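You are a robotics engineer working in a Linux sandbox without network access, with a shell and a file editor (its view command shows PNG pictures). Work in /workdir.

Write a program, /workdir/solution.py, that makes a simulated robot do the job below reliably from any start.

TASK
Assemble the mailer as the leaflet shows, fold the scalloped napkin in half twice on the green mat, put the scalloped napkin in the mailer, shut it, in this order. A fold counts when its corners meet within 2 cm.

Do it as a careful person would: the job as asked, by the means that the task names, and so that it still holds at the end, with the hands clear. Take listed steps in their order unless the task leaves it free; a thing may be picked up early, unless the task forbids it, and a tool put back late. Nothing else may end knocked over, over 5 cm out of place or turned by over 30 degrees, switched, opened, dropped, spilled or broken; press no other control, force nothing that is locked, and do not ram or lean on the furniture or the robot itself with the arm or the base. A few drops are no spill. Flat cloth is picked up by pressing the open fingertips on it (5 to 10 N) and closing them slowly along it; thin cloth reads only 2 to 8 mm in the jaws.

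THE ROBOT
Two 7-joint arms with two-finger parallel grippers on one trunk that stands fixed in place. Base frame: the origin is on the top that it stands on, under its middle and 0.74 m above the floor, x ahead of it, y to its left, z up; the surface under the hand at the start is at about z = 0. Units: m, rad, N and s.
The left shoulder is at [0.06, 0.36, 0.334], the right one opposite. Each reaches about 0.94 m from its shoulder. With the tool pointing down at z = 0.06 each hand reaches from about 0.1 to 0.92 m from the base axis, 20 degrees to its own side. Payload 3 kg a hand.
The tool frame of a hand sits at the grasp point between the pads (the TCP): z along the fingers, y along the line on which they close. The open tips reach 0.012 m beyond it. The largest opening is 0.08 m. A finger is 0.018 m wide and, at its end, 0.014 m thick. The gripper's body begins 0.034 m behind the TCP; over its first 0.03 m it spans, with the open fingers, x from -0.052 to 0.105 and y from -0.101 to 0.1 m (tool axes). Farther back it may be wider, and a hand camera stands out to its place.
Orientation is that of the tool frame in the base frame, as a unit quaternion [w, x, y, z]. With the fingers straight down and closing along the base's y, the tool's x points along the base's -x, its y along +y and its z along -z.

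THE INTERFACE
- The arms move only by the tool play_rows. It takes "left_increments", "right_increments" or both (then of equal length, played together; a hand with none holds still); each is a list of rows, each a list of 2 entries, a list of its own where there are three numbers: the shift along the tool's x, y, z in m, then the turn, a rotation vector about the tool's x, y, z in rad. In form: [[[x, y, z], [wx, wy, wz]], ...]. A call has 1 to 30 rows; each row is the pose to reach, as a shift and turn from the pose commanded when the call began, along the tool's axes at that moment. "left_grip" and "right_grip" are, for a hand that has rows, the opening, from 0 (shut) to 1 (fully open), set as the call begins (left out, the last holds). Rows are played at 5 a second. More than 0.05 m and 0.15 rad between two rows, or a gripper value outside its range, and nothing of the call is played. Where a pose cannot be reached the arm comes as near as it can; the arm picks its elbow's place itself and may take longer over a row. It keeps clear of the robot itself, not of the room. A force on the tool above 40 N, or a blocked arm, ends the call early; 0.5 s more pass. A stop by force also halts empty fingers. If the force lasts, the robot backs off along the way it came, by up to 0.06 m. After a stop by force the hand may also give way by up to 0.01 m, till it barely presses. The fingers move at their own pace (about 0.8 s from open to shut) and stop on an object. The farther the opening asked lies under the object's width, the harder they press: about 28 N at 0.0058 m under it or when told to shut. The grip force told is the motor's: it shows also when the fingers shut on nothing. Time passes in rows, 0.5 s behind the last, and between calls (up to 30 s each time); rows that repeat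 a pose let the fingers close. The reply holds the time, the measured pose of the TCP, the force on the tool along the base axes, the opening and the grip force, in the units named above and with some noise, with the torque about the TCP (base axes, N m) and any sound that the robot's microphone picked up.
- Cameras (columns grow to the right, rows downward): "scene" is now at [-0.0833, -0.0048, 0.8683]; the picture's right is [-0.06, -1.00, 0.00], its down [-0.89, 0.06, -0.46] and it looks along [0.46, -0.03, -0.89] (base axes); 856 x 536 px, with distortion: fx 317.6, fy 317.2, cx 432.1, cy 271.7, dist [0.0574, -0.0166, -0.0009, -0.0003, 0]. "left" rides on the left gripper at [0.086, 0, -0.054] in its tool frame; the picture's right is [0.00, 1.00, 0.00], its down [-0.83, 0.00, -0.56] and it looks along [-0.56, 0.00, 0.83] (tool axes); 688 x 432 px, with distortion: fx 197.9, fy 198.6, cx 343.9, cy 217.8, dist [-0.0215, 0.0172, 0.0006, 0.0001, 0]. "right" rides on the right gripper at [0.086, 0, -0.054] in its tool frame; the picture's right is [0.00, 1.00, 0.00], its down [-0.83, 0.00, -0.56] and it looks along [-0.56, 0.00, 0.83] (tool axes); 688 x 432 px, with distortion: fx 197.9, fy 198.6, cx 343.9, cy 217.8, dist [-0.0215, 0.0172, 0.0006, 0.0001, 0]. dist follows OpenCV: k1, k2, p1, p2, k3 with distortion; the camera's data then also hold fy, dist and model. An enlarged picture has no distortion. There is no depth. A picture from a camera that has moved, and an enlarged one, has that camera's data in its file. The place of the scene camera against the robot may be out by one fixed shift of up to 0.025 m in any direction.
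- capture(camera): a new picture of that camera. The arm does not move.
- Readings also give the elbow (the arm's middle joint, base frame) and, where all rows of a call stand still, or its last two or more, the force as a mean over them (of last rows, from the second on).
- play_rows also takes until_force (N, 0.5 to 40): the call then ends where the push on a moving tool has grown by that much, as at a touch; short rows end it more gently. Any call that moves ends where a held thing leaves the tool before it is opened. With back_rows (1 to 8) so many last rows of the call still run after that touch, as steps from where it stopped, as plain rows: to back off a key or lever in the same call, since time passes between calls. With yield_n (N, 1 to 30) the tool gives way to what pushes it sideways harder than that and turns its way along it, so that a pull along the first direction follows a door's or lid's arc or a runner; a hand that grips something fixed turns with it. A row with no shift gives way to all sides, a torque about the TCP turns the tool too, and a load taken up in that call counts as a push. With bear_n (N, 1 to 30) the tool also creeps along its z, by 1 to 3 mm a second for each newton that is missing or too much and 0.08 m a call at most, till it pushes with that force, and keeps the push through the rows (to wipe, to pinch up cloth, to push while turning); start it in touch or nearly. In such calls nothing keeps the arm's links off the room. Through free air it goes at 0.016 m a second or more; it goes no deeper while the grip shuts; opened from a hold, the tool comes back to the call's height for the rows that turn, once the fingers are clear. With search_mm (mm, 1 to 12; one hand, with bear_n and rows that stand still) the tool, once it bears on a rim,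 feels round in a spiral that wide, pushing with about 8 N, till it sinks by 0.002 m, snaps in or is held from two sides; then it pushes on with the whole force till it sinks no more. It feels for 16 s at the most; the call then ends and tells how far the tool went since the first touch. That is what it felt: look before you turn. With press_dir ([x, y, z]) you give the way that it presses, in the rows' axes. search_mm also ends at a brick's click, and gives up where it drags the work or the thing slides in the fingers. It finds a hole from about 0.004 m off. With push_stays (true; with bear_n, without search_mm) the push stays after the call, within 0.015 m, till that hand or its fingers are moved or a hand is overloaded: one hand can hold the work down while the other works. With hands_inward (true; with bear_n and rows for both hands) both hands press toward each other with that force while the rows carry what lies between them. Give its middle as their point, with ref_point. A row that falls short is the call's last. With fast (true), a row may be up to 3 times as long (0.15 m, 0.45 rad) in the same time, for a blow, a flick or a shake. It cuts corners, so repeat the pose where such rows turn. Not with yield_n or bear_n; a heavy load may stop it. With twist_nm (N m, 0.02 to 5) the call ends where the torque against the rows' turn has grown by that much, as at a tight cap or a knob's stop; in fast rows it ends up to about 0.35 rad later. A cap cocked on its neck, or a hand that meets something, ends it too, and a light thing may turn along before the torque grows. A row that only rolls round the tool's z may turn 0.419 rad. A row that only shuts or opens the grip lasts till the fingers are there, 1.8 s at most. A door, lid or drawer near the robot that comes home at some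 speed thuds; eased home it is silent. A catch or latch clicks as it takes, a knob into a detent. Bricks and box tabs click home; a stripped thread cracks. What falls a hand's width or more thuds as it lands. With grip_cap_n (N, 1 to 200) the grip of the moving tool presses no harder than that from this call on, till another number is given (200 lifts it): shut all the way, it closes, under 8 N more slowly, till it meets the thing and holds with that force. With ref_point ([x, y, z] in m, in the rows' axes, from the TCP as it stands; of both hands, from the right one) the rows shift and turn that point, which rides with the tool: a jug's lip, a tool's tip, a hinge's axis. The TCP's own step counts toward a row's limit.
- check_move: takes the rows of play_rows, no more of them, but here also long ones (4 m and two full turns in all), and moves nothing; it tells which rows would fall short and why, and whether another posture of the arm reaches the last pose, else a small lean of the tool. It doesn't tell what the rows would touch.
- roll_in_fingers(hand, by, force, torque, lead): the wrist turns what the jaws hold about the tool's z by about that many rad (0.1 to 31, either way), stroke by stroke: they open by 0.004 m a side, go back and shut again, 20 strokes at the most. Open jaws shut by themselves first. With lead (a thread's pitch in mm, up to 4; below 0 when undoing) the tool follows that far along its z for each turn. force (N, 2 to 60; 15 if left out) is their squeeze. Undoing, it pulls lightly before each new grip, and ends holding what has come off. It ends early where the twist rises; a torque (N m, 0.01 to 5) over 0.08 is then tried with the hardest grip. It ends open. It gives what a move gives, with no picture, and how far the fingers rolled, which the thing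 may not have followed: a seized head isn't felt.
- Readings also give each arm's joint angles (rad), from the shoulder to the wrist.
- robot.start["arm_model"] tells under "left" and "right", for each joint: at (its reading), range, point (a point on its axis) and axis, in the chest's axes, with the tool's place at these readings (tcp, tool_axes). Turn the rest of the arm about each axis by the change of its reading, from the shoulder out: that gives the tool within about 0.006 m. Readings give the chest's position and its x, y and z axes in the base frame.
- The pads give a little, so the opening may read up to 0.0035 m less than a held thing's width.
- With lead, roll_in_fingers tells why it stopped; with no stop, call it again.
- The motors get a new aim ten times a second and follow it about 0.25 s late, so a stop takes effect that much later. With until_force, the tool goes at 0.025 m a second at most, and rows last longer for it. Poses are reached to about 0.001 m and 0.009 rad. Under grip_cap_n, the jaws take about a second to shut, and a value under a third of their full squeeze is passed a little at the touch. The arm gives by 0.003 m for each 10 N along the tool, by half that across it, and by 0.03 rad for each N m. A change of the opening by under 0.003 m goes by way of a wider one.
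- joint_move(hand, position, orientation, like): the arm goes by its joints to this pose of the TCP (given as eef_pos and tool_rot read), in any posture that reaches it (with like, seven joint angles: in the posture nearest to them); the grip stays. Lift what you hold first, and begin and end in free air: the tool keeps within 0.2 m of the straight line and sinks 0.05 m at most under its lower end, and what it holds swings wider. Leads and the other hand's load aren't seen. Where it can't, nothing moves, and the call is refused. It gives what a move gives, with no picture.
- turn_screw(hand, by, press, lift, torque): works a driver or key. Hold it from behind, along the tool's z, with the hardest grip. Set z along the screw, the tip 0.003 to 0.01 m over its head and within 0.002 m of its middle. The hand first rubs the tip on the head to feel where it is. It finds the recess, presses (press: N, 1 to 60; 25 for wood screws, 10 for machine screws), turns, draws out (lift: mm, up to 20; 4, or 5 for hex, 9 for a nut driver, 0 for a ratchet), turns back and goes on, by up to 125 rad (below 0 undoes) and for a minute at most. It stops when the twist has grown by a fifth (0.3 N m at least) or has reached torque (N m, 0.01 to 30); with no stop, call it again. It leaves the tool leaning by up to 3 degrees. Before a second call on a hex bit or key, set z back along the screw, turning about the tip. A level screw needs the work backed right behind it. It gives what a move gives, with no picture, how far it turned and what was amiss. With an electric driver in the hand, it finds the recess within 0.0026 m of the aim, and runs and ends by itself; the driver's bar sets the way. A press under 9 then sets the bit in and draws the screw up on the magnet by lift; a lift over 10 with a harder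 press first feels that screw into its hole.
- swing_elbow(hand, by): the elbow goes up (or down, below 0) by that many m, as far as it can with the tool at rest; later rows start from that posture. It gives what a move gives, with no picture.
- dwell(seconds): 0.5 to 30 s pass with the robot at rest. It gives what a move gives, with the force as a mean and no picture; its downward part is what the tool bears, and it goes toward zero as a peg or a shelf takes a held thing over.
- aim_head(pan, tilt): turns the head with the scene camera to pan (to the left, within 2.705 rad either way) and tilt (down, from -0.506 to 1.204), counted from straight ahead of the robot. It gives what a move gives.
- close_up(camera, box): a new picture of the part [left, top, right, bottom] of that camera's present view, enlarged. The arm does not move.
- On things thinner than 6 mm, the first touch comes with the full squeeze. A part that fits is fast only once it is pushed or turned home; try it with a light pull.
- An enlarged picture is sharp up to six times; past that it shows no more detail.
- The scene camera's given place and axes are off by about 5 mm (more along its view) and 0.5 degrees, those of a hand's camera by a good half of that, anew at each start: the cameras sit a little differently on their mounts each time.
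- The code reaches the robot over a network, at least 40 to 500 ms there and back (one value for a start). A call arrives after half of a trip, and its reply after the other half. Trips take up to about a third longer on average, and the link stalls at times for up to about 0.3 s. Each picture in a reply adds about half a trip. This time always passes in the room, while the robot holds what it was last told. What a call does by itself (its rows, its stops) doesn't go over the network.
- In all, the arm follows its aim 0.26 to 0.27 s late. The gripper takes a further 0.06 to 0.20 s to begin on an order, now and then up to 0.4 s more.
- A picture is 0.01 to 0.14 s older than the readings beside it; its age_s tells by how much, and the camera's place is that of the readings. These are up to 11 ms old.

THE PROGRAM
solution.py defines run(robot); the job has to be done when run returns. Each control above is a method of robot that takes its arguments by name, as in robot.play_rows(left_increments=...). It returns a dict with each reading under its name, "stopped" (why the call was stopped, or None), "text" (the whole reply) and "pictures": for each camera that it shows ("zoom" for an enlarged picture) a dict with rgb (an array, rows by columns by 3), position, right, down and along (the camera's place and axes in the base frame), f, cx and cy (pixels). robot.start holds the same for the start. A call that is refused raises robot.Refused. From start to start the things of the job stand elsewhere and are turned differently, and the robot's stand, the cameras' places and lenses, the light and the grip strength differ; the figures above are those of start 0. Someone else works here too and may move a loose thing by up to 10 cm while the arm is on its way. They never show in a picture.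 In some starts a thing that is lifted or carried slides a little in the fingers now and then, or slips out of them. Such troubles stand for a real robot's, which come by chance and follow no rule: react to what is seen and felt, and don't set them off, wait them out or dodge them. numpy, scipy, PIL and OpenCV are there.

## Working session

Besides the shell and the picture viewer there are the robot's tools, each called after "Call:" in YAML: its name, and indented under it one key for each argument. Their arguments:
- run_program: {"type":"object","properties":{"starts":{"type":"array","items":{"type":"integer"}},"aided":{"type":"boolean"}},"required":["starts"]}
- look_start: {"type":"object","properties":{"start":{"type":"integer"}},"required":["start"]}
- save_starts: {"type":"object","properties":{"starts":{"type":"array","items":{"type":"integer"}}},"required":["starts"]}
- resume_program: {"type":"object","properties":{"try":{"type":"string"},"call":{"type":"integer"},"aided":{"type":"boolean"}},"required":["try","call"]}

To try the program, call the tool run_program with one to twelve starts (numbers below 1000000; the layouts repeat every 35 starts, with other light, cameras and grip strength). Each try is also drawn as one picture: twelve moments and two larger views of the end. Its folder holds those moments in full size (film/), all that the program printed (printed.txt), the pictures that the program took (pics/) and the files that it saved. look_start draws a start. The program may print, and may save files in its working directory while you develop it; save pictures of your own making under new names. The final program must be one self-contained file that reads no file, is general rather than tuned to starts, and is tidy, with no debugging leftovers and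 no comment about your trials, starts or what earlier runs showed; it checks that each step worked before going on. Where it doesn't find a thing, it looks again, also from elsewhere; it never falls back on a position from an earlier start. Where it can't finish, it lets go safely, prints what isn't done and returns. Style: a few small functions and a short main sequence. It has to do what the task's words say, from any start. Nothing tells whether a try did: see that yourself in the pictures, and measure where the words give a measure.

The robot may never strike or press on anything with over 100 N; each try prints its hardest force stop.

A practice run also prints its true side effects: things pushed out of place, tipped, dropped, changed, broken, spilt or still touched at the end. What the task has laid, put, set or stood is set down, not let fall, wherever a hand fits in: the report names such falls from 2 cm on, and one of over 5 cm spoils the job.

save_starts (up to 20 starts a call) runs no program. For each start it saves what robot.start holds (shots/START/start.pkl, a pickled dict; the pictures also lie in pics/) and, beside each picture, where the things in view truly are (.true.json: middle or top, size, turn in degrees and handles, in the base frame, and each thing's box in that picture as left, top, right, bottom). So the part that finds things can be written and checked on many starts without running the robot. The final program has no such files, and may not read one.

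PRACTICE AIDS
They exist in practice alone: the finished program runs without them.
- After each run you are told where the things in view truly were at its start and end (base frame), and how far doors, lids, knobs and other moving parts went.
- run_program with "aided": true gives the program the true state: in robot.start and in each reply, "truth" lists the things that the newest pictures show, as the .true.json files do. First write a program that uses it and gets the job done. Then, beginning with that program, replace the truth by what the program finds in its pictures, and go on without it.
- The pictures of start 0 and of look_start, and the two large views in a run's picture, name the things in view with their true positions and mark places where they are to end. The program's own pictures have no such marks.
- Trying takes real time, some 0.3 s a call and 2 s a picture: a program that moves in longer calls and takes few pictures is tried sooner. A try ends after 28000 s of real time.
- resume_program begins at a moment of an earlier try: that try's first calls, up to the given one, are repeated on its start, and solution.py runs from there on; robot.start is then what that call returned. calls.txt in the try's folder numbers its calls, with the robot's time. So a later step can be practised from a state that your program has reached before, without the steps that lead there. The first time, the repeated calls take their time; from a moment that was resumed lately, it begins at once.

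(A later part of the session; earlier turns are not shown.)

Call:
run_program:
  starts: [0,1,2,3,4,9,14,20]
  aided: true

```text
start 0: the program ran to its end; ended at 95 s after 48 calls; force stops 0; side effects: none; picture: runs/060_start0/film.png
truly, at the start (base frame, m): mailer middle [0.413, -0.335, 0.002], turned 133.0 degrees; scalloped napkin middle [0.366, 0.079, 0.003], its own corners [[0.237, 0.201, 0.004], [0.243, -0.044, 0.004], [0.49, -0.039, 0.004], [0.484, 0.205, 0.004]], 100% lying open; green mat top [0.37, 0.08, 0.003], turned -90.0 degrees; mailer inside top [0.41, -0.338, 0.003], turned 133.0 degrees; mailer leaflet middle [0.647, 0.063, 0.133], turned -90.0 degrees; mailer left outer wall middle [0.497, -0.425, 0.002], turned to 0.0 degrees (shut 90.0, open 0.0); mailer front wall middle [0.494, -0.26, 0.002], turned to 0.0 degrees (shut 90.0, open 0.0); mailer back wall middle [0.332, -0.41, 0.002], turned to -0.0 degrees (shut 90.0, open 0.0); mailer left wall top middle [0.515, -0.445, 0.002], turned to 0.0 degrees (shut 90.0, open 0.0); mailer right outer wall middle [0.33, -0.245, 0.002], turned to 0.0 degrees (shut 90.0, open 0.0); mailer left inner wall middle [0.534, -0.464, 0.002], turned to 0.0 degrees (shut 90.0, open 0.0); mailer left front ear middle [0.584, -0.358, 0.002], turned to -0.0 degrees (shut 90.0, open 0.0); mailer left back ear middle [0.425, -0.507, 0.002], turned to 0.0 degrees (shut 90.0, open 0.0); mailer right wall top middle [0.311, -0.225, 0.002], turned to 0.0 degrees (shut 90.0, open 0.0); mailer right front ear middle [0.402, -0.163, 0.002], turned to -0.0 degrees (shut 90.0, open 0.0); mailer right back ear middle [0.242, -0.312, 0.002], turned to 0.0 degrees (shut 90.0, open 0.0)
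truly, at the end (base frame, m): mailer middle [0.413, -0.335, 0.002], turned 133.0 degrees; scalloped napkin middle [0.407, 0.025, 0.008], its own corners [[0.449, -0.03, 0.013], [0.464, -0.023, 0.004], [0.476, -0.036, 0.004], [0.468, -0.04, 0.007]], 26% lying open; green mat top [0.37, 0.08, 0.003], turned -90.0 degrees; mailer inside top [0.41, -0.338, 0.003], turned 133.0 degrees; mailer right front ear middle [0.402, -0.163, 0.002], turned to -0.0 degrees (shut 90.0, open 0.0); mailer front wall middle [0.494, -0.26, 0.002], turned to 0.0 degrees (shut 90.0, open 0.0); round seal middle [0.437, 0.375, 0.05], turned -90.0 degrees; mailer right outer wall middle [0.33, -0.245, 0.002], turned to 0.0 degrees (shut 90.0, open 0.0); mailer right wall top middle [0.311, -0.225, 0.002], turned to 0.0 degrees (shut 90.0, open 0.0); mailer right inner wall middle [0.293, -0.206, 0.002], turned to 0.0 degrees (shut 90.0, open 0.0); seal block middle [0.465, 0.375, 0.025], turned -90.0 degrees; teal hemmed napkin middle [0.294, 0.386, 0.002], its own corners [[0.229, 0.443, 0.001], [0.228, 0.438, 0.002], [0.233, 0.439, 0.003], [0.234, 0.441, 0.003]], 27% lying open; mailer right back ear middle [0.242, -0.312, 0.002], turned to 0.0 degrees (shut 90.0, open 0.0); mailer back wall middle [0.332, -0.41, 0.002], turned to -0.0 degrees (shut 90.0, open 0.0); mailer left front ear middle [0.584, -0.358, 0.002], turned to -0.0 degrees (shut 90.0, open 0.0); purple hemmed napkin middle [0.454, 0.531, 0.002], its own corners [[0.391, 0.591, 0.001], [0.39, 0.585, 0.002], [0.395, 0.586, 0.003], [0.396, 0.588, 0.003]], 27% lying open
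truly, parts that move: mailer left outer wall turns from 90 (shut) to 0 (open) degrees: 0 at the start, 0 to 0 on the way, 0 at the end; mailer front wall turns from 90 (shut) to 0 (open) degrees: 0 at the start, 0 to 0 on the way, 0 at the end; mailer back wall turns from 90 (shut) to 0 (open) degrees: -0 at the start, -0 to -0 on the way, -0 at the end; mailer left wall top turns from 90 (shut) to 0 (open) degrees: 0 at the start, 0 to 0 on the way, 0 at the end; mailer right outer wall turns from 90 (shut) to 0 (open) degrees: 0 at the start, 0 to 0 on the way, 0 at the end; mailer left inner wall turns from 90 (shut) to 0 (open) degrees: 0 at the start, 0 to 0 on the way, 0 at the end; mailer left front ear turns from 90 (shut) to 0 (open) degrees: -0 at the start, -0 to -0 on the way, -0 at the end; mailer left back ear turns from 90 (shut) to 0 (open) degrees: 0 at the start, 0 to 0 on the way, 0 at the end
variant ('T', 36, 14, 40, 9, 0, 36, 14)
     route spare left -0.002 [0.362  0.1607 0.0382]
l-1/1 w35.8|l8/0 w2.0|r-2/1 w35.7|r8/1 w7.4|
w 0.002 0.0074
fold1 [[79,126,4],[84,-118,4],[95,-125,4],[105,120,4]] span 252
r-1/4 w40.1|r8/0 w2.4|
fold2 [[72,-129,14],[85,-124,4],[100,-131,4],[95,-139,8]] span 30
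r-1/7 w36.4|r8/-0 w2.4|
laid [[79,-110,13],[94,-103,4],[106,-116,4],[98,-120,7]] span 29

start 1: the program ran to its end; ended at 98 s after 55 calls; force stops 1, the hardest at 40 N; side effects: none; picture: runs/060_start1/film.png
truly, at the start (base frame, m): mailer middle [0.314, -0.428, 0.002], turned 114.0 degrees; scalloped napkin middle [0.366, 0.029, 0.003], its own corners [[0.238, 0.151, 0.004], [0.244, -0.094, 0.004], [0.49, -0.089, 0.004], [0.484, 0.155, 0.004]], 100% lying open; green mat top [0.37, 0.03, 0.003], turned -90.0 degrees; mailer inside top [0.31, -0.429, 0.003], turned 114.0 degrees; mailer leaflet middle [0.628, 0.073, 0.133], turned -91.0 degrees; mailer front wall middle [0.415, -0.384, 0.002], turned to 0.0 degrees (shut 90.0, open 0.0); mailer right outer wall middle [0.265, -0.316, 0.002], turned to 0.0 degrees (shut 90.0, open 0.0); mailer right front ear middle [0.361, -0.261, 0.002], turned to -0.0 degrees (shut 90.0, open 0.0); mailer left outer wall middle [0.363, -0.54, 0.002], turned to 0.0 degrees (shut 90.0, open 0.0); mailer right wall top middle [0.254, -0.29, 0.002], turned to 0.0 degrees (shut 90.0, open 0.0); mailer left front ear middle [0.468, -0.507, 0.002], turned to -0.0 degrees (shut 90.0, open 0.0); mailer back wall middle [0.213, -0.472, 0.002], turned to -0.0 degrees (shut 90.0, open 0.0); mailer left wall top middle [0.374, -0.565, 0.002], turned to 0.0 degrees (shut 90.0, open 0.0); mailer right inner wall middle [0.243, -0.266, 0.002], turned to 0.0 degrees (shut 90.0, open 0.0); mailer left inner wall middle [0.385, -0.59, 0.002], turned to 0.0 degrees (shut 90.0, open 0.0); mailer right back ear middle [0.16, -0.349, 0.002], turned to 0.0 degrees (shut 90.0, open 0.0)
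truly, at the end (base frame, m): mailer middle [0.314, -0.428, 0.002], turned 114.0 degrees; scalloped napkin middle [0.409, -0.005, 0.01], its own corners [[0.49, -0.046, 0.006], [0.482, -0.032, 0.004], [0.464, -0.057, 0.004], [0.46, -0.077, 0.009]], 27% lying open; green mat top [0.37, 0.03, 0.003], turned -90.0 degrees; mailer inside top [0.31, -0.429, 0.003], turned 114.0 degrees; mailer right front ear middle [0.361, -0.261, 0.002], turned to -0.0 degrees (shut 90.0, open 0.0); round seal middle [0.437, 0.325, 0.05], turned -90.0 degrees; mailer front wall middle [0.415, -0.384, 0.002], turned to 0.0 degrees (shut 90.0, open 0.0); seal block middle [0.465, 0.325, 0.025], turned -90.0 degrees; mailer right outer wall middle [0.265, -0.316, 0.002], turned to 0.0 degrees (shut 90.0, open 0.0); mailer right wall top middle [0.254, -0.29, 0.002], turned to 0.0 degrees (shut 90.0, open 0.0); teal hemmed napkin middle [0.294, 0.336, 0.002], its own corners [[0.229, 0.393, 0.001], [0.228, 0.388, 0.002], [0.233, 0.389, 0.003], [0.234, 0.391, 0.003]], 27% lying open; mailer right inner wall middle [0.243, -0.266, 0.002], turned to 0.0 degrees (shut 90.0, open 0.0); purple hemmed napkin middle [0.454, 0.481, 0.002], its own corners [[0.391, 0.541, 0.001], [0.39, 0.535, 0.002], [0.395, 0.536, 0.003], [0.396, 0.538, 0.003]], 27% lying open; green hemmed napkin middle [0.289, 0.496, 0.002], its own corners [[0.231, 0.56, 0.001], [0.229, 0.554, 0.002], [0.234, 0.555, 0.003], [0.235, 0.557, 0.003]], 27% lying open; mailer left front ear middle [0.468, -0.507, 0.002], turned to -0.0 degrees (shut 90.0, open 0.0); mailer right back ear middle [0.16, -0.349, 0.002], turned to 0.0 degrees (shut 90.0, open 0.0)
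truly, parts that move: mailer front wall turns from 90 (shut) to 0 (open) degrees: 0 at the start, 0 to 0 on the way, 0 at the end; mailer right outer wall turns from 90 (shut) to 0 (open) degrees: 0 at the start, 0 to 0 on the way, 0 at the end; mailer right front ear turns from 90 (shut) to 0 (open) degrees: -0 at the start, -0 to -0 on the way, -0 at the end; mailer left outer wall turns from 90 (shut) to 0 (open) degrees: 0 at the start, 0 to 0 on the way, 0 at the end; mailer right wall top turns from 90 (shut) to 0 (open) degrees: 0 at the start, 0 to 0 on the way, 0 at the end; mailer left front ear turns from 90 (shut) to 0 (open) degrees: -0 at the start, -0 to -0 on the way, -0 at the end; mailer back wall turns from 90 (shut) to 0 (open) degrees: -0 at the start, -0 to -0 on the way, -0 at the end; mailer left wall top turns from 90 (shut) to 0 (open) degrees: 0 at the start, 0 to 0 on the way, 0 at the end
variant ('Q', 40, 30, 40, 9, 1, 36, 30)
     route spare right 0.013 [ 0.3655 -0.0492  0.0382]
l8/0 w1.6|STOP  row 2  r8/1 w40.0|r8/1 w1.6|
w 0.0016 0.0016
fold1 [[98,129,4],[102,-116,4],[82,-118,5],[79,126,5]] span 248
r-1/2 w39.4|r8/-0 w2.1|
fold2 [[97,-126,4],[103,-102,4],[86,-115,4],[76,-135,7]] span 43
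r-1/6 w36.1|r8/0 w1.6|r-1/4 w35.8|r8/0 w2.1|
laid [[120,-76,6],[112,-62,4],[94,-87,4],[90,-107,9]] span 50

start 2: the program ran to its end; ended at 80 s after 36 calls; force stops 0; side effects: none; picture: runs/060_start2/film.png
truly, at the start (base frame, m): mailer middle [0.329, -0.228, 0.002], turned 70.0 degrees; scalloped napkin middle [0.366, 0.179, 0.003], its own corners [[0.238, 0.3, 0.004], [0.243, 0.056, 0.004], [0.49, 0.06, 0.004], [0.484, 0.305, 0.004]], 100% lying open; green mat top [0.37, 0.18, 0.003], turned -90.0 degrees; mailer inside top [0.325, -0.227, 0.003], turned 70.0 degrees; mailer leaflet middle [0.628, 0.223, 0.133], turned -88.0 degrees; mailer front wall middle [0.433, -0.266, 0.002], turned to 0.0 degrees (shut 90.0, open 0.0); mailer left front ear middle [0.385, -0.391, 0.002], turned to -0.0 degrees (shut 90.0, open 0.0); mailer right front ear middle [0.478, -0.14, 0.002], turned to -0.0 degrees (shut 90.0, open 0.0); mailer left outer wall middle [0.287, -0.343, 0.002], turned to 0.0 degrees (shut 90.0, open 0.0); mailer right outer wall middle [0.371, -0.113, 0.002], turned to 0.0 degrees (shut 90.0, open 0.0); mailer left wall top middle [0.277, -0.369, 0.002], turned to 0.0 degrees (shut 90.0, open 0.0); mailer right wall top middle [0.381, -0.087, 0.002], turned to 0.0 degrees (shut 90.0, open 0.0); mailer left inner wall middle [0.268, -0.394, 0.002], turned to 0.0 degrees (shut 90.0, open 0.0); round seal middle [0.437, 0.475, 0.05], turned -90.0 degrees; mailer right inner wall middle [0.39, -0.062, 0.002], turned to 0.0 degrees (shut 90.0, open 0.0); seal block middle [0.465, 0.475, 0.025], turned -90.0 degrees
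truly, at the end (base frame, m): mailer middle [0.329, -0.228, 0.002], turned 70.0 degrees; scalloped napkin middle [0.413, 0.143, 0.008], its own corners [[0.5, 0.206, 0.004], [0.47, 0.072, 0.004], [0.481, 0.074, 0.004], [0.453, 0.075, 0.012]], 34% lying open; green mat top [0.37, 0.18, 0.003], turned -90.0 degrees; mailer inside top [0.325, -0.227, 0.003], turned 70.0 degrees; mailer right outer wall middle [0.371, -0.113, 0.002], turned to 0.0 degrees (shut 90.0, open 0.0); mailer right wall top middle [0.381, -0.087, 0.002], turned to 0.0 degrees (shut 90.0, open 0.0); mailer right front ear middle [0.478, -0.14, 0.002], turned to -0.0 degrees (shut 90.0, open 0.0); mailer right inner wall middle [0.39, -0.062, 0.002], turned to 0.0 degrees (shut 90.0, open 0.0); round seal middle [0.437, 0.475, 0.05], turned -90.0 degrees; mailer front wall middle [0.433, -0.266, 0.002], turned to 0.0 degrees (shut 90.0, open 0.0); seal block middle [0.465, 0.475, 0.025], turned -90.0 degrees; mailer right back ear middle [0.273, -0.065, 0.002], turned to 0.0 degrees (shut 90.0, open 0.0); teal hemmed napkin middle [0.295, 0.485, 0.002], its own corners [[0.229, 0.543, 0.001], [0.228, 0.538, 0.002], [0.233, 0.538, 0.003], [0.234, 0.541, 0.003]], 27% lying open; mailer back wall middle [0.225, -0.19, 0.002], turned to -0.0 degrees (shut 90.0, open 0.0); purple hemmed napkin middle [0.455, 0.63, 0.002], its own corners [[0.391, 0.691, 0.001], [0.39, 0.685, 0.002], [0.395, 0.686, 0.003], [0.396, 0.688, 0.003]], 27% lying open; green hemmed napkin middle [0.29, 0.646, 0.002], its own corners [[0.231, 0.71, 0.001], [0.229, 0.704, 0.002], [0.234, 0.705, 0.003], [0.235, 0.707, 0.003]], 27% lying open
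truly, parts that move: mailer front wall turns from 90 (shut) to 0 (open) degrees: 0 at the start, 0 to 0 on the way, 0 at the end; mailer left front ear turns from 90 (shut) to 0 (open) degrees: -0 at the start, -0 to -0 on the way, -0 at the end; mailer right front ear turns from 90 (shut) to 0 (open) degrees: -0 at the start, -0 to -0 on the way, -0 at the end; mailer left outer wall turns from 90 (shut) to 0 (open) degrees: 0 at the start, 0 to 0 on the way, 0 at the end; mailer right outer wall turns from 90 (shut) to 0 (open) degrees: 0 at the start, 0 to 0 on the way, 0 at the end; mailer left wall top turns from 90 (shut) to 0 (open) degrees: 0 at the start, 0 to 0 on the way, 0 at the end; mailer right wall top turns from 90 (shut) to 0 (open) degrees: 0 at the start, 0 to 0 on the way, 0 at the end; mailer left inner wall turns from 90 (shut) to 0 (open) degrees: 0 at the start, 0 to 0 on the way, 0 at the end
variant ('T', 40, 14, 44, 10, 2, 44, 14)
l-1/-0 w39.9|l8/-0 w1.9|r-2/0 w39.7|r8/-1 w1.5|
w 0.0019 0.0015
fold1 [[72,135,4],[98,-108,4],[93,-114,5],[71,129,5]] span 250
r-1/4 w43.8|r8/0 w2.1|
fold2 [[130,26,4],[100,-108,4],[111,-106,4],[83,-105,12]] span 139

start 3: the program ran to its end; ended at 63 s after 34 calls; force stops 0; side effects: none; picture: runs/060_start3/film.png
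truly, at the start (base frame, m): mailer middle [0.299, -0.195, 0.002], turned 82.0 degrees; scalloped napkin middle [0.366, 0.179, 0.003], its own corners [[0.238, 0.3, 0.004], [0.243, 0.056, 0.004], [0.49, 0.06, 0.004], [0.484, 0.305, 0.004]], 100% lying open; green mat top [0.37, 0.18, 0.003], turned -90.0 degrees; mailer inside top [0.295, -0.194, 0.003], turned 82.0 degrees; mailer leaflet middle [0.642, 0.195, 0.133], turned -91.0 degrees; mailer front wall middle [0.408, -0.211, 0.002], turned to 0.0 degrees (shut 90.0, open 0.0); mailer left front ear middle [0.388, -0.343, 0.002], turned to -0.0 degrees (shut 90.0, open 0.0); round seal middle [0.437, 0.475, 0.05], turned -90.0 degrees; mailer right front ear middle [0.427, -0.078, 0.002], turned to -0.0 degrees (shut 90.0, open 0.0); mailer left outer wall middle [0.282, -0.316, 0.002], turned to 0.0 degrees (shut 90.0, open 0.0); seal block middle [0.465, 0.475, 0.025], turned -90.0 degrees; mailer left wall top middle [0.278, -0.343, 0.002], turned to 0.0 degrees (shut 90.0, open 0.0); mailer left inner wall middle [0.274, -0.37, 0.002], turned to 0.0 degrees (shut 90.0, open 0.0); mailer right outer wall middle [0.317, -0.074, 0.002], turned to 0.0 degrees (shut 90.0, open 0.0); mailer right wall top middle [0.321, -0.046, 0.002], turned to 0.0 degrees (shut 90.0, open 0.0); mailer right inner wall middle [0.325, -0.02, 0.002], turned to 0.0 degrees (shut 90.0, open 0.0)
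truly, at the end (base frame, m): mailer middle [0.299, -0.195, 0.002], turned 82.0 degrees; scalloped napkin middle [0.402, 0.131, 0.008], its own corners [[0.486, 0.179, 0.004], [0.452, 0.06, 0.004], [0.463, 0.061, 0.004], [0.45, 0.053, 0.007]], 34% lying open; green mat top [0.37, 0.18, 0.003], turned -90.0 degrees; mailer inside top [0.295, -0.194, 0.003], turned 82.0 degrees; mailer right front ear middle [0.427, -0.078, 0.002], turned to -0.0 degrees (shut 90.0, open 0.0); round seal middle [0.437, 0.475, 0.05], turned -90.0 degrees; mailer front wall middle [0.408, -0.211, 0.002], turned to 0.0 degrees (shut 90.0, open 0.0); mailer right outer wall middle [0.317, -0.074, 0.002], turned to 0.0 degrees (shut 90.0, open 0.0); mailer right wall top middle [0.321, -0.046, 0.002], turned to 0.0 degrees (shut 90.0, open 0.0); mailer right inner wall middle [0.325, -0.02, 0.002], turned to 0.0 degrees (shut 90.0, open 0.0); seal block middle [0.465, 0.475, 0.025], turned -90.0 degrees; teal hemmed napkin middle [0.295, 0.485, 0.002], its own corners [[0.229, 0.543, 0.001], [0.228, 0.538, 0.002], [0.233, 0.538, 0.003], [0.234, 0.541, 0.003]], 27% lying open; purple hemmed napkin middle [0.455, 0.63, 0.002], its own corners [[0.391, 0.691, 0.001], [0.39, 0.685, 0.002], [0.395, 0.686, 0.003], [0.396, 0.688, 0.003]], 27% lying open; green hemmed napkin middle [0.29, 0.646, 0.002], its own corners [[0.231, 0.71, 0.001], [0.229, 0.704, 0.002], [0.234, 0.705, 0.003], [0.235, 0.707, 0.003]], 27% lying open; mailer right back ear middle [0.21, -0.047, 0.002], turned to 0.0 degrees (shut 90.0, open 0.0); mailer left front ear middle [0.388, -0.343, 0.002], turned to -0.0 degrees (shut 90.0, open 0.0)
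truly, parts that move: mailer front wall turns from 90 (shut) to 0 (open) degrees: 0 at the start, 0 to 0 on the way, 0 at the end; mailer left front ear turns from 90 (shut) to 0 (open) degrees: -0 at the start, -0 to -0 on the way, -0 at the end; mailer right front ear turns from 90 (shut) to 0 (open) degrees: -0 at the start, -0 to -0 on the way, -0 at the end; mailer left outer wall turns from 90 (shut) to 0 (open) degrees: 0 at the start, 0 to 0 on the way, 0 at the end; mailer left wall top turns from 90 (shut) to 0 (open) degrees: 0 at the start, 0 to 0 on the way, 0 at the end; mailer left inner wall turns from 90 (shut) to 0 (open) degrees: 0 at the start, 0 to 0 on the way, 0 at the end; mailer right outer wall turns from 90 (shut) to 0 (open) degrees: 0 at the start, 0 to 0 on the way, 0 at the end; mailer right wall top turns from 90 (shut) to 0 (open) degrees: 0 at the start, 0 to 0 on the way, 0 at the end
variant ('Q', 36, 14, 44, 10, 0, 44, 30)
l8/0 w2.0|r-2/6 w35.7|r8/-0 w2.0|
w 0.002 0.002
fold1 [[78,126,4],[82,-119,4],[85,-125,5],[89,120,4]] span 251
r-1/3 w43.9|r8/0 w7.0|
fold2 [[116,-1,4],[82,-120,4],[93,-119,4],[80,-127,7]] span 131

start 4: the program ran to its end; ended at 101 s after 53 calls; force stops 0; side effects: none; picture: runs/060_start4/film.png
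truly, at the start (base frame, m): mailer middle [0.274, -0.28, 0.002], turned -156.0 degrees; scalloped napkin middle [0.316, 0.129, 0.003], its own corners [[0.187, 0.251, 0.004], [0.193, 0.006, 0.004], [0.44, 0.011, 0.004], [0.434, 0.255, 0.004]], 100% lying open; green mat top [0.32, 0.13, 0.003], turned -90.0 degrees; mailer inside top [0.275, -0.283, 0.003], turned -156.0 degrees; mailer leaflet middle [0.594, 0.118, 0.133], turned -89.0 degrees; mailer left lid wing middle [0.46, -0.443, 0.002], turned to 0.0 degrees (shut 90.0, open 0.0); mailer left back ear middle [0.44, -0.325, 0.002], turned to 0.0 degrees (shut 90.0, open 0.0); mailer left inner wall middle [0.435, -0.208, 0.002], turned to 0.0 degrees (shut 90.0, open 0.0); mailer left wall top middle [0.411, -0.219, 0.002], turned to 0.0 degrees (shut 90.0, open 0.0); mailer lid middle [0.362, -0.48, 0.002], turned to 0.0 degrees (shut 90.0, open 0.0); mailer left outer wall middle [0.386, -0.23, 0.002], turned to 0.0 degrees (shut 90.0, open 0.0); mailer back wall middle [0.318, -0.381, 0.002], turned to -0.0 degrees (shut 90.0, open 0.0); mailer tuck flap middle [0.405, -0.577, 0.002], turned to 0.0 degrees (shut 90.0, open 0.0); mailer left front ear middle [0.352, -0.125, 0.002], turned to -0.0 degrees (shut 90.0, open 0.0); mailer right lid wing middle [0.269, -0.528, 0.002], turned to 0.0 degrees (shut 90.0, open 0.0)
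truly, at the end (base frame, m): mailer middle [0.274, -0.28, 0.002], turned -156.0 degrees; scalloped napkin middle [0.336, 0.078, 0.014], its own corners [[0.426, 0.056, 0.011], [0.396, 0.049, 0.004], [0.375, 0.068, 0.004], [0.365, 0.017, 0.004]], 28% lying open; green mat top [0.32, 0.13, 0.003], turned -90.0 degrees; mailer inside top [0.275, -0.283, 0.003], turned -156.0 degrees; mailer left inner wall middle [0.435, -0.208, 0.002], turned to 0.0 degrees (shut 90.0, open 0.0); round seal middle [0.387, 0.425, 0.05], turned -90.0 degrees; mailer left wall top middle [0.411, -0.219, 0.002], turned to 0.0 degrees (shut 90.0, open 0.0); mailer left outer wall middle [0.386, -0.23, 0.002], turned to 0.0 degrees (shut 90.0, open 0.0); mailer left front ear middle [0.352, -0.125, 0.002], turned to -0.0 degrees (shut 90.0, open 0.0); seal block middle [0.415, 0.425, 0.025], turned -90.0 degrees; mailer left back ear middle [0.44, -0.325, 0.002], turned to 0.0 degrees (shut 90.0, open 0.0); mailer front wall middle [0.229, -0.179, 0.002], turned to 0.0 degrees (shut 90.0, open 0.0); teal hemmed napkin middle [0.244, 0.436, 0.002], its own corners [[0.179, 0.493, 0.001], [0.178, 0.488, 0.002], [0.183, 0.489, 0.003], [0.184, 0.491, 0.003]], 27% lying open; purple hemmed napkin middle [0.404, 0.581, 0.002], its own corners [[0.341, 0.641, 0.001], [0.34, 0.635, 0.002], [0.345, 0.636, 0.003], [0.345, 0.638, 0.003]], 27% lying open; mailer back wall middle [0.318, -0.381, 0.002], turned to -0.0 degrees (shut 90.0, open 0.0); green hemmed napkin middle [0.239, 0.596, 0.002], its own corners [[0.181, 0.66, 0.001], [0.179, 0.654, 0.002], [0.184, 0.655, 0.003], [0.185, 0.657, 0.003]], 27% lying open
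truly, parts that move: mailer left lid wing turns from 90 (shut) to 0 (open) degrees: 0 at the start, 0 to 0 on the way, 0 at the end; mailer left back ear turns from 90 (shut) to 0 (open) degrees: 0 at the start, 0 to 0 on the way, 0 at the end; mailer left inner wall turns from 90 (shut) to 0 (open) degrees: 0 at the start, 0 to 0 on the way, 0 at the end; mailer left wall top turns from 90 (shut) to 0 (open) degrees: 0 at the start, 0 to 0 on the way, 0 at the end; mailer lid turns from 90 (shut) to 0 (open) degrees: 0 at the start, 0 to 0 on the way, 0 at the end; mailer left outer wall turns from 90 (shut) to 0 (open) degrees: 0 at the start, 0 to 0 on the way, 0 at the end; mailer back wall turns from 90 (shut) to 0 (open) degrees: -0 at the start, -0 to -0 on the way, -0 at the end; mailer tuck flap turns from 90 (shut) to 0 (open) degrees: 0 at the start, 0 to 0 on the way, 0 at the end
variant ('T', 36, 30, 40, 9, 1, 30, 14)
l-1/1 w36.1|l8/-0 w1.7|r-2/0 w35.7|r8/0 w1.5|
w 0.0017 0.0015
fold1 [[75,130,4],[77,-115,4],[79,-123,5],[94,121,4]] span 253
r-1/2 w40.1|r8/-0 w1.8|r-1/0 w40.1|r8/0 w3.2|
fold2 [[72,-98,22],[74,-99,4],[100,-83,4],[80,-131,4]] span 52
r-1/6 w29.7|r8/0 w1.9|
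laid [[106,-74,11],[76,-81,4],[55,-62,4],[45,-113,4]] span 73

start 9: the program ran to its end; ended at 89 s after 48 calls; force stops 0; side effects: none; picture: runs/060_start9/film.png
truly, at the start (base frame, m): mailer middle [0.337, -0.364, 0.002], turned 120.0 degrees; scalloped napkin middle [0.316, 0.129, 0.003], its own corners [[0.187, 0.251, 0.004], [0.193, 0.006, 0.004], [0.44, 0.011, 0.004], [0.434, 0.255, 0.004]], 100% lying open; green mat top [0.32, 0.13, 0.003], turned -90.0 degrees; mailer inside top [0.333, -0.366, 0.003], turned 120.0 degrees; mailer leaflet middle [0.588, 0.126, 0.133], turned -91.0 degrees; mailer left inner wall middle [0.424, -0.518, 0.002], turned to 0.0 degrees (shut 90.0, open 0.0); mailer left wall top middle [0.411, -0.495, 0.002], turned to 0.0 degrees (shut 90.0, open 0.0); mailer left outer wall middle [0.397, -0.471, 0.002], turned to 0.0 degrees (shut 90.0, open 0.0); mailer left front ear middle [0.498, -0.427, 0.002], turned to -0.0 degrees (shut 90.0, open 0.0); mailer left back ear middle [0.308, -0.534, 0.002], turned to 0.0 degrees (shut 90.0, open 0.0); mailer front wall middle [0.433, -0.31, 0.002], turned to 0.0 degrees (shut 90.0, open 0.0); mailer back wall middle [0.24, -0.419, 0.002], turned to -0.0 degrees (shut 90.0, open 0.0); mailer right outer wall middle [0.276, -0.258, 0.002], turned to 0.0 degrees (shut 90.0, open 0.0); mailer lid middle [0.146, -0.472, 0.002], turned to 0.0 degrees (shut 90.0, open 0.0); mailer right front ear middle [0.366, -0.194, 0.002], turned to -0.0 degrees (shut 90.0, open 0.0); mailer right wall top middle [0.263, -0.234, 0.002], turned to 0.0 degrees (shut 90.0, open 0.0)
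truly, at the end (base frame, m): mailer middle [0.337, -0.364, 0.002], turned 120.0 degrees; scalloped napkin middle [0.334, 0.072, 0.012], its own corners [[0.412, 0.034, 0.006], [0.379, 0.05, 0.004], [0.386, 0.025, 0.004], [0.385, 0.007, 0.005]], 24% lying open; green mat top [0.32, 0.13, 0.003], turned -90.0 degrees; mailer inside top [0.333, -0.366, 0.003], turned 120.0 degrees; round seal middle [0.387, 0.425, 0.05], turned -90.0 degrees; mailer right front ear middle [0.366, -0.194, 0.002], turned to -0.0 degrees (shut 90.0, open 0.0); seal block middle [0.415, 0.425, 0.025], turned -90.0 degrees; mailer front wall middle [0.433, -0.31, 0.002], turned to 0.0 degrees (shut 90.0, open 0.0); mailer right outer wall middle [0.276, -0.258, 0.002], turned to 0.0 degrees (shut 90.0, open 0.0); mailer right wall top middle [0.263, -0.234, 0.002], turned to 0.0 degrees (shut 90.0, open 0.0); mailer right inner wall middle [0.25, -0.21, 0.002], turned to 0.0 degrees (shut 90.0, open 0.0); teal hemmed napkin middle [0.244, 0.436, 0.002], its own corners [[0.179, 0.493, 0.001], [0.178, 0.488, 0.002], [0.183, 0.489, 0.003], [0.184, 0.491, 0.003]], 27% lying open; purple hemmed napkin middle [0.404, 0.581, 0.002], its own corners [[0.341, 0.641, 0.001], [0.34, 0.635, 0.002], [0.345, 0.636, 0.003], [0.345, 0.638, 0.003]], 27% lying open; green hemmed napkin middle [0.239, 0.596, 0.002], its own corners [[0.181, 0.66, 0.001], [0.179, 0.654, 0.002], [0.184, 0.655, 0.003], [0.185, 0.657, 0.003]], 27% lying open; mailer left front ear middle [0.498, -0.427, 0.002], turned to -0.0 degrees (shut 90.0, open 0.0); mailer right back ear middle [0.176, -0.302, 0.002], turned to 0.0 degrees (shut 90.0, open 0.0)
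truly, parts that move: mailer left inner wall turns from 90 (shut) to 0 (open) degrees: 0 at the start, 0 to 0 on the way, 0 at the end; mailer left wall top turns from 90 (shut) to 0 (open) degrees: 0 at the start, 0 to 0 on the way, 0 at the end; mailer left outer wall turns from 90 (shut) to 0 (open) degrees: 0 at the start, 0 to 0 on the way, 0 at the end; mailer left front ear turns from 90 (shut) to 0 (open) degrees: -0 at the start, -0 to -0 on the way, -0 at the end; mailer left back ear turns from 90 (shut) to 0 (open) degrees: 0 at the start, 0 to 0 on the way, 0 at the end; mailer front wall turns from 90 (shut) to 0 (open) degrees: 0 at the start, 0 to 0 on the way, 0 at the end; mailer back wall turns from 90 (shut) to 0 (open) degrees: -0 at the start, -0 to -0 on the way, -0 at the end; mailer right outer wall turns from 90 (shut) to 0 (open) degrees: 0 at the start, 0 to 0 on the way, 0 at the end
variant ('Q', 44, 20, 40, 9, 2, 30, 20)
l8/0 w1.8|r-2/2 w43.9|r8/-1 w1.9|
w 0.0018 0.0019
fold1 [[84,122,4],[84,-123,4],[79,-127,5],[83,117,5]] span 249
r-1/5 w39.9|r8/0 w2.9|
fold2 [[83,-122,14],[85,-116,4],[84,-118,5],[76,-129,7]] span 16
r-1/7 w29.7|r8/-0 w6.2|
laid [[92,-96,6],[59,-80,4],[66,-105,4],[65,-123,5]] span 43

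start 14: the program ran to its end; ended at 92 s after 49 calls; force stops 0; side effects: none; picture: runs/060_start14/film.png
truly, at the start (base frame, m): mailer middle [0.297, -0.25, 0.002], turned -110.0 degrees; scalloped napkin middle [0.366, 0.179, 0.003], its own corners [[0.238, 0.3, 0.004], [0.243, 0.056, 0.004], [0.49, 0.06, 0.004], [0.484, 0.305, 0.004]], 100% lying open; green mat top [0.37, 0.18, 0.003], turned -90.0 degrees; mailer inside top [0.3, -0.251, 0.003], turned -110.0 degrees; mailer leaflet middle [0.642, 0.253, 0.133], turned -90.0 degrees; mailer left lid wing middle [0.544, -0.23, 0.002], turned to 0.0 degrees (shut 90.0, open 0.0); mailer tuck flap middle [0.601, -0.363, 0.002], turned to 0.0 degrees (shut 90.0, open 0.0); mailer lid middle [0.502, -0.326, 0.002], turned to 0.0 degrees (shut 90.0, open 0.0); mailer left back ear middle [0.446, -0.162, 0.002], turned to 0.0 degrees (shut 90.0, open 0.0); mailer back wall middle [0.4, -0.288, 0.002], turned to -0.0 degrees (shut 90.0, open 0.0); mailer right lid wing middle [0.471, -0.426, 0.002], turned to 0.0 degrees (shut 90.0, open 0.0); round seal middle [0.437, 0.475, 0.05], turned -90.0 degrees; seal block middle [0.465, 0.475, 0.025], turned -90.0 degrees; mailer right back ear middle [0.353, -0.414, 0.002], turned to 0.0 degrees (shut 90.0, open 0.0); mailer left outer wall middle [0.339, -0.135, 0.002], turned to 0.0 degrees (shut 90.0, open 0.0); mailer left wall top middle [0.349, -0.11, 0.002], turned to 0.0 degrees (shut 90.0, open 0.0)
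truly, at the end (base frame, m): mailer middle [0.297, -0.25, 0.002], turned -110.0 degrees; scalloped napkin middle [0.402, 0.141, 0.008], its own corners [[0.445, 0.09, 0.016], [0.451, 0.089, 0.004], [0.469, 0.082, 0.004], [0.464, 0.069, 0.007]], 27% lying open; green mat top [0.37, 0.18, 0.003], turned -90.0 degrees; mailer inside top [0.3, -0.251, 0.003], turned -110.0 degrees; mailer left back ear middle [0.446, -0.162, 0.002], turned to 0.0 degrees (shut 90.0, open 0.0); mailer left inner wall middle [0.358, -0.084, 0.002], turned to 0.0 degrees (shut 90.0, open 0.0); mailer left wall top middle [0.349, -0.11, 0.002], turned to 0.0 degrees (shut 90.0, open 0.0); mailer left outer wall middle [0.339, -0.135, 0.002], turned to 0.0 degrees (shut 90.0, open 0.0); round seal middle [0.437, 0.475, 0.05], turned -90.0 degrees; seal block middle [0.465, 0.475, 0.025], turned -90.0 degrees; mailer left lid wing middle [0.544, -0.23, 0.002], turned to 0.0 degrees (shut 90.0, open 0.0); teal hemmed napkin middle [0.295, 0.485, 0.002], its own corners [[0.229, 0.543, 0.001], [0.228, 0.538, 0.002], [0.233, 0.538, 0.003], [0.234, 0.541, 0.003]], 27% lying open; mailer back wall middle [0.4, -0.288, 0.002], turned to -0.0 degrees (shut 90.0, open 0.0); mailer left front ear middle [0.24, -0.087, 0.002], turned to -0.0 degrees (shut 90.0, open 0.0); purple hemmed napkin middle [0.455, 0.63, 0.002], its own corners [[0.391, 0.691, 0.001], [0.39, 0.685, 0.002], [0.395, 0.686, 0.003], [0.396, 0.688, 0.003]], 27% lying open; green hemmed napkin middle [0.29, 0.646, 0.002], its own corners [[0.231, 0.71, 0.001], [0.229, 0.704, 0.002], [0.234, 0.705, 0.003], [0.235, 0.707, 0.003]], 27% lying open
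truly, parts that move: mailer left lid wing turns from 90 (shut) to 0 (open) degrees: 0 at the start, 0 to 0 on the way, 0 at the end; mailer tuck flap turns from 90 (shut) to 0 (open) degrees: 0 at the start, 0 to 0 on the way, 0 at the end; mailer lid turns from 90 (shut) to 0 (open) degrees: 0 at the start, 0 to 0 on the way, 0 at the end; mailer left back ear turns from 90 (shut) to 0 (open) degrees: 0 at the start, 0 to 0 on the way, 0 at the end; mailer back wall turns from 90 (shut) to 0 (open) degrees: -0 at the start, -0 to -0 on the way, -0 at the end; mailer right lid wing turns from 90 (shut) to 0 (open) degrees: 0 at the start, 0 to 0 on the way, 0 at the end; mailer right back ear turns from 90 (shut) to 0 (open) degrees: 0 at the start, 0 to 0 on the way, 0 at the end; mailer left outer wall turns from 90 (shut) to 0 (open) degrees: 0 at the start, 0 to 0 on the way, 0 at the end
variant ('T', 30, 20, 44, 10, 1, 50, 20)
l-1/2 w30.3|l8/0 w1.6|r-2/3 w30.0|r8/-1 w1.4|
w 0.0016 0.0014
fold1 [[75,125,4],[80,-119,4],[100,-127,4],[101,118,4]] span 253
r-1/5 w43.9|r8/-0 w1.9|
fold2 [[67,-104,20],[80,-107,4],[105,-107,4],[97,-125,5]] span 41
r-1/3 w50.1|r8/-1 w2.1|
laid [[75,-90,16],[81,-91,4],[99,-98,4],[94,-111,7]] span 30

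start 20: the program ran to its end; ended at 86 s after 50 calls; force stops 2, the hardest at 40 N; side effects: none; picture: runs/060_start20/film.png
truly, at the start (base frame, m): mailer middle [0.293, -0.359, 0.002], turned -87.0 degrees; scalloped napkin middle [0.316, 0.029, 0.003], its own corners [[0.188, 0.151, 0.004], [0.194, -0.094, 0.004], [0.44, -0.089, 0.004], [0.434, 0.155, 0.004]], 100% lying open; green mat top [0.32, 0.03, 0.003], turned -90.0 degrees; mailer inside top [0.297, -0.358, 0.003], turned -87.0 degrees; mailer leaflet middle [0.595, 0.052, 0.133], turned -90.0 degrees; mailer right back ear middle [0.409, -0.487, 0.002], turned to 0.0 degrees (shut 90.0, open 0.0); mailer right lid wing middle [0.523, -0.451, 0.002], turned to 0.0 degrees (shut 90.0, open 0.0); mailer back wall middle [0.403, -0.353, 0.002], turned to -0.0 degrees (shut 90.0, open 0.0); mailer right outer wall middle [0.299, -0.481, 0.002], turned to 0.0 degrees (shut 90.0, open 0.0); mailer right wall top middle [0.301, -0.508, 0.002], turned to 0.0 degrees (shut 90.0, open 0.0); mailer lid middle [0.512, -0.347, 0.002], turned to 0.0 degrees (shut 90.0, open 0.0); mailer right inner wall middle [0.302, -0.535, 0.002], turned to 0.0 degrees (shut 90.0, open 0.0); mailer left lid wing middle [0.512, -0.242, 0.002], turned to 0.0 degrees (shut 90.0, open 0.0); mailer left back ear middle [0.395, -0.219, 0.002], turned to 0.0 degrees (shut 90.0, open 0.0); mailer tuck flap middle [0.617, -0.342, 0.002], turned to 0.0 degrees (shut 90.0, open 0.0); mailer left inner wall middle [0.284, -0.182, 0.002], turned to 0.0 degrees (shut 90.0, open 0.0)
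truly, at the end (base frame, m): mailer middle [0.293, -0.359, 0.002], turned -87.0 degrees; scalloped napkin middle [0.358, -0.022, 0.009], its own corners [[0.417, -0.075, 0.01], [0.41, -0.078, 0.004], [0.424, -0.075, 0.005], [0.41, -0.089, 0.01]], 26% lying open; green mat top [0.32, 0.03, 0.003], turned -90.0 degrees; mailer inside top [0.297, -0.358, 0.003], turned -87.0 degrees; round seal middle [0.387, 0.325, 0.05], turned -90.0 degrees; mailer left back ear middle [0.395, -0.219, 0.002], turned to 0.0 degrees (shut 90.0, open 0.0); mailer back wall middle [0.403, -0.353, 0.002], turned to -0.0 degrees (shut 90.0, open 0.0); mailer left lid wing middle [0.512, -0.242, 0.002], turned to 0.0 degrees (shut 90.0, open 0.0); mailer lid middle [0.512, -0.347, 0.002], turned to 0.0 degrees (shut 90.0, open 0.0); seal block middle [0.415, 0.325, 0.025], turned -90.0 degrees; mailer left outer wall middle [0.287, -0.236, 0.002], turned to 0.0 degrees (shut 90.0, open 0.0); mailer left wall top middle [0.285, -0.209, 0.002], turned to 0.0 degrees (shut 90.0, open 0.0); mailer left inner wall middle [0.284, -0.182, 0.002], turned to 0.0 degrees (shut 90.0, open 0.0); teal hemmed napkin middle [0.244, 0.336, 0.002], its own corners [[0.179, 0.393, 0.001], [0.178, 0.388, 0.002], [0.183, 0.389, 0.003], [0.184, 0.391, 0.003]], 27% lying open; purple hemmed napkin middle [0.404, 0.481, 0.002], its own corners [[0.341, 0.541, 0.001], [0.34, 0.535, 0.002], [0.345, 0.536, 0.003], [0.346, 0.538, 0.003]], 27% lying open; mailer right lid wing middle [0.523, -0.451, 0.002], turned to 0.0 degrees (shut 90.0, open 0.0)
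truly, parts that move: mailer right back ear turns from 90 (shut) to 0 (open) degrees: 0 at the start, 0 to 0 on the way, 0 at the end; mailer right lid wing turns from 90 (shut) to 0 (open) degrees: 0 at the start, 0 to 0 on the way, 0 at the end; mailer back wall turns from 90 (shut) to 0 (open) degrees: -0 at the start, -0 to -0 on the way, -0 at the end; mailer right outer wall turns from 90 (shut) to 0 (open) degrees: 0 at the start, 0 to 0 on the way, 0 at the end; mailer right wall top turns from 90 (shut) to 0 (open) degrees: 0 at the start, 0 to 0 on the way, 0 at the end; mailer lid turns from 90 (shut) to 0 (open) degrees: 0 at the start, 0 to 0 on the way, 0 at the end; mailer right inner wall turns from 90 (shut) to 0 (open) degrees: 0 at the start, 0 to 0 on the way, 0 at the end; mailer left lid wing turns from 90 (shut) to 0 (open) degrees: 0 at the start, 0 to 0 on the way, 0 at the end
variant ('T', 40, 20, 40, 9, 2, 36, 20)
l-1/2 w40.0|STOP  row 3  l8/-1 w1.7|r-2/-0 w39.8|STOP  row 1  r8/-0 w1.7|
w 0.0017 0.0017
fold1 [[87,122,4],[85,-122,4],[100,-114,4],[84,130,4]] span 252
r-1/5 w39.7|r8/0 w2.6|
fold2 [[93,-121,12],[88,-128,4],[104,-118,4],[86,-136,11]] span 26
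r-1/5 w36.5|r8/0 w2.5|
laid [[97,-105,10],[90,-108,4],[104,-105,5],[90,-119,10]] span 20
```

```bash
cd /workdir
cat > /tmp/j.py <<'EOF'
import json,glob,re,numpy as np
from scipy.spatial.transform import Rotation as R
for d in sorted(glob.glob('/workdir/runs/060_*')+glob.glob('/workdir/runs/059_start[03]')+glob.glob('/workdir/runs/059_start25')):
    rows=[json.loads(l) for l in open(d+'/joints.jsonl')]
    out=[]
    for r in rows:
        for h in('left','right'):
            w,x,y,z=r[h+'_tool_rot']; M=R.from_quat([x,y,z,w]).as_matrix(); p=np.array(r[h+'_eef_pos'])
            W=r[h+'_gripper_width']
            tips=[(p+M@[sx*.0085,sy*(W/2+.006),.0124])[2] for sx in(-1,1) for sy in(-1,1)]
            if min(tips)<.0095 and W>.025 and r['clock']<26 and (not out or out[-1][0]!=h or abs(out[-1][1]-min(tips))>.0004):
                out.append((h,min(tips),M[2,1]*np.sign(M[0,1])*1000,r[h+'_ft_force'][2]))
    f=[l for l in open(d+'/printed.txt') if l.startswith('fold1')][0]; C=np.array(eval(f.split(' ')[1]))
    print(d[-11:],*['%s z%.1f tilt%+.1f F%.0f;'%(h[0],1000*z,t,F) for h,z,t,F in out],'off',C[3,0]-C[0,0],C[2,0]-C[1,0])
EOF
python3 /tmp/j.py; grep -n -i "stop" runs/059_start2/calls.txt | head -5 | cut -c1-400; grep -c . runs/059_start2/calls.txt; sed -n 8,11p runs/059_start2/calls.txt | cut -c1-300
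```

```text
/059_start0 l z3.9 tilt+2.0 F4; r z7.0 tilt+0.2 F1; r z4.2 tilt+0.2 F3; off -2 -2
059_start25 l z4.9 tilt+4.4 F-1; l z4.1 tilt+1.6 F3; r z4.3 tilt+0.4 F-0; off -4 -1
/059_start3 l z8.6 tilt+1.6 F0; l z4.2 tilt+1.6 F2; r z7.1 tilt-6.9 F0; r z4.3 tilt-2.6 F6; off 23 21
/060_start0 l z8.8 tilt-1.2 F0; l z3.9 tilt-1.2 F1; r z7.0 tilt+0.2 F-1; r z4.1 tilt+0.2 F1; off 26 11
/060_start1 l z4.9 tilt-1.2 F0; r z8.1 tilt+0.8 F0; r z4.0 tilt-0.6 F14; r z6.0 tilt+0.7 F-0; off -19 -20
060_start14 l z6.9 tilt-6.4 F0; l z4.3 tilt-3.6 F2; r z8.9 tilt-6.2 F-1; r z4.1 tilt-6.2 F3; off 26 20
/060_start2 l z8.3 tilt-5.8 F-1; l z4.1 tilt-3.0 F-0; r z4.4 tilt+2.2 F0; off -1 -5
060_start20 l z7.0 tilt-1.6 F0; l z5.2 tilt-0.1 F2; r z7.9 tilt-1.9 F-0; r z4.5 tilt-3.5 F-0; off -3 15
/060_start3 l z4.9 tilt+4.5 F1; r z6.5 tilt-1.3 F1; r z3.8 tilt+0.1 F6; off 11 3
/060_start4 l z7.0 tilt-5.7 F1; l z4.1 tilt-1.6 F1; r z9.1 tilt+0.8 F0; r z4.2 tilt+0.8 F0; off 19 2
/060_start9 l z3.9 tilt+3.0 F1; r z9.0 tilt-3.4 F-1; r z3.9 tilt-2.0 F2; off -1 -5
64
8 16.0 s play_rows
9 17.5 s play_rows
10 18.8 s play_rows
11 20.1 s play_rows
```

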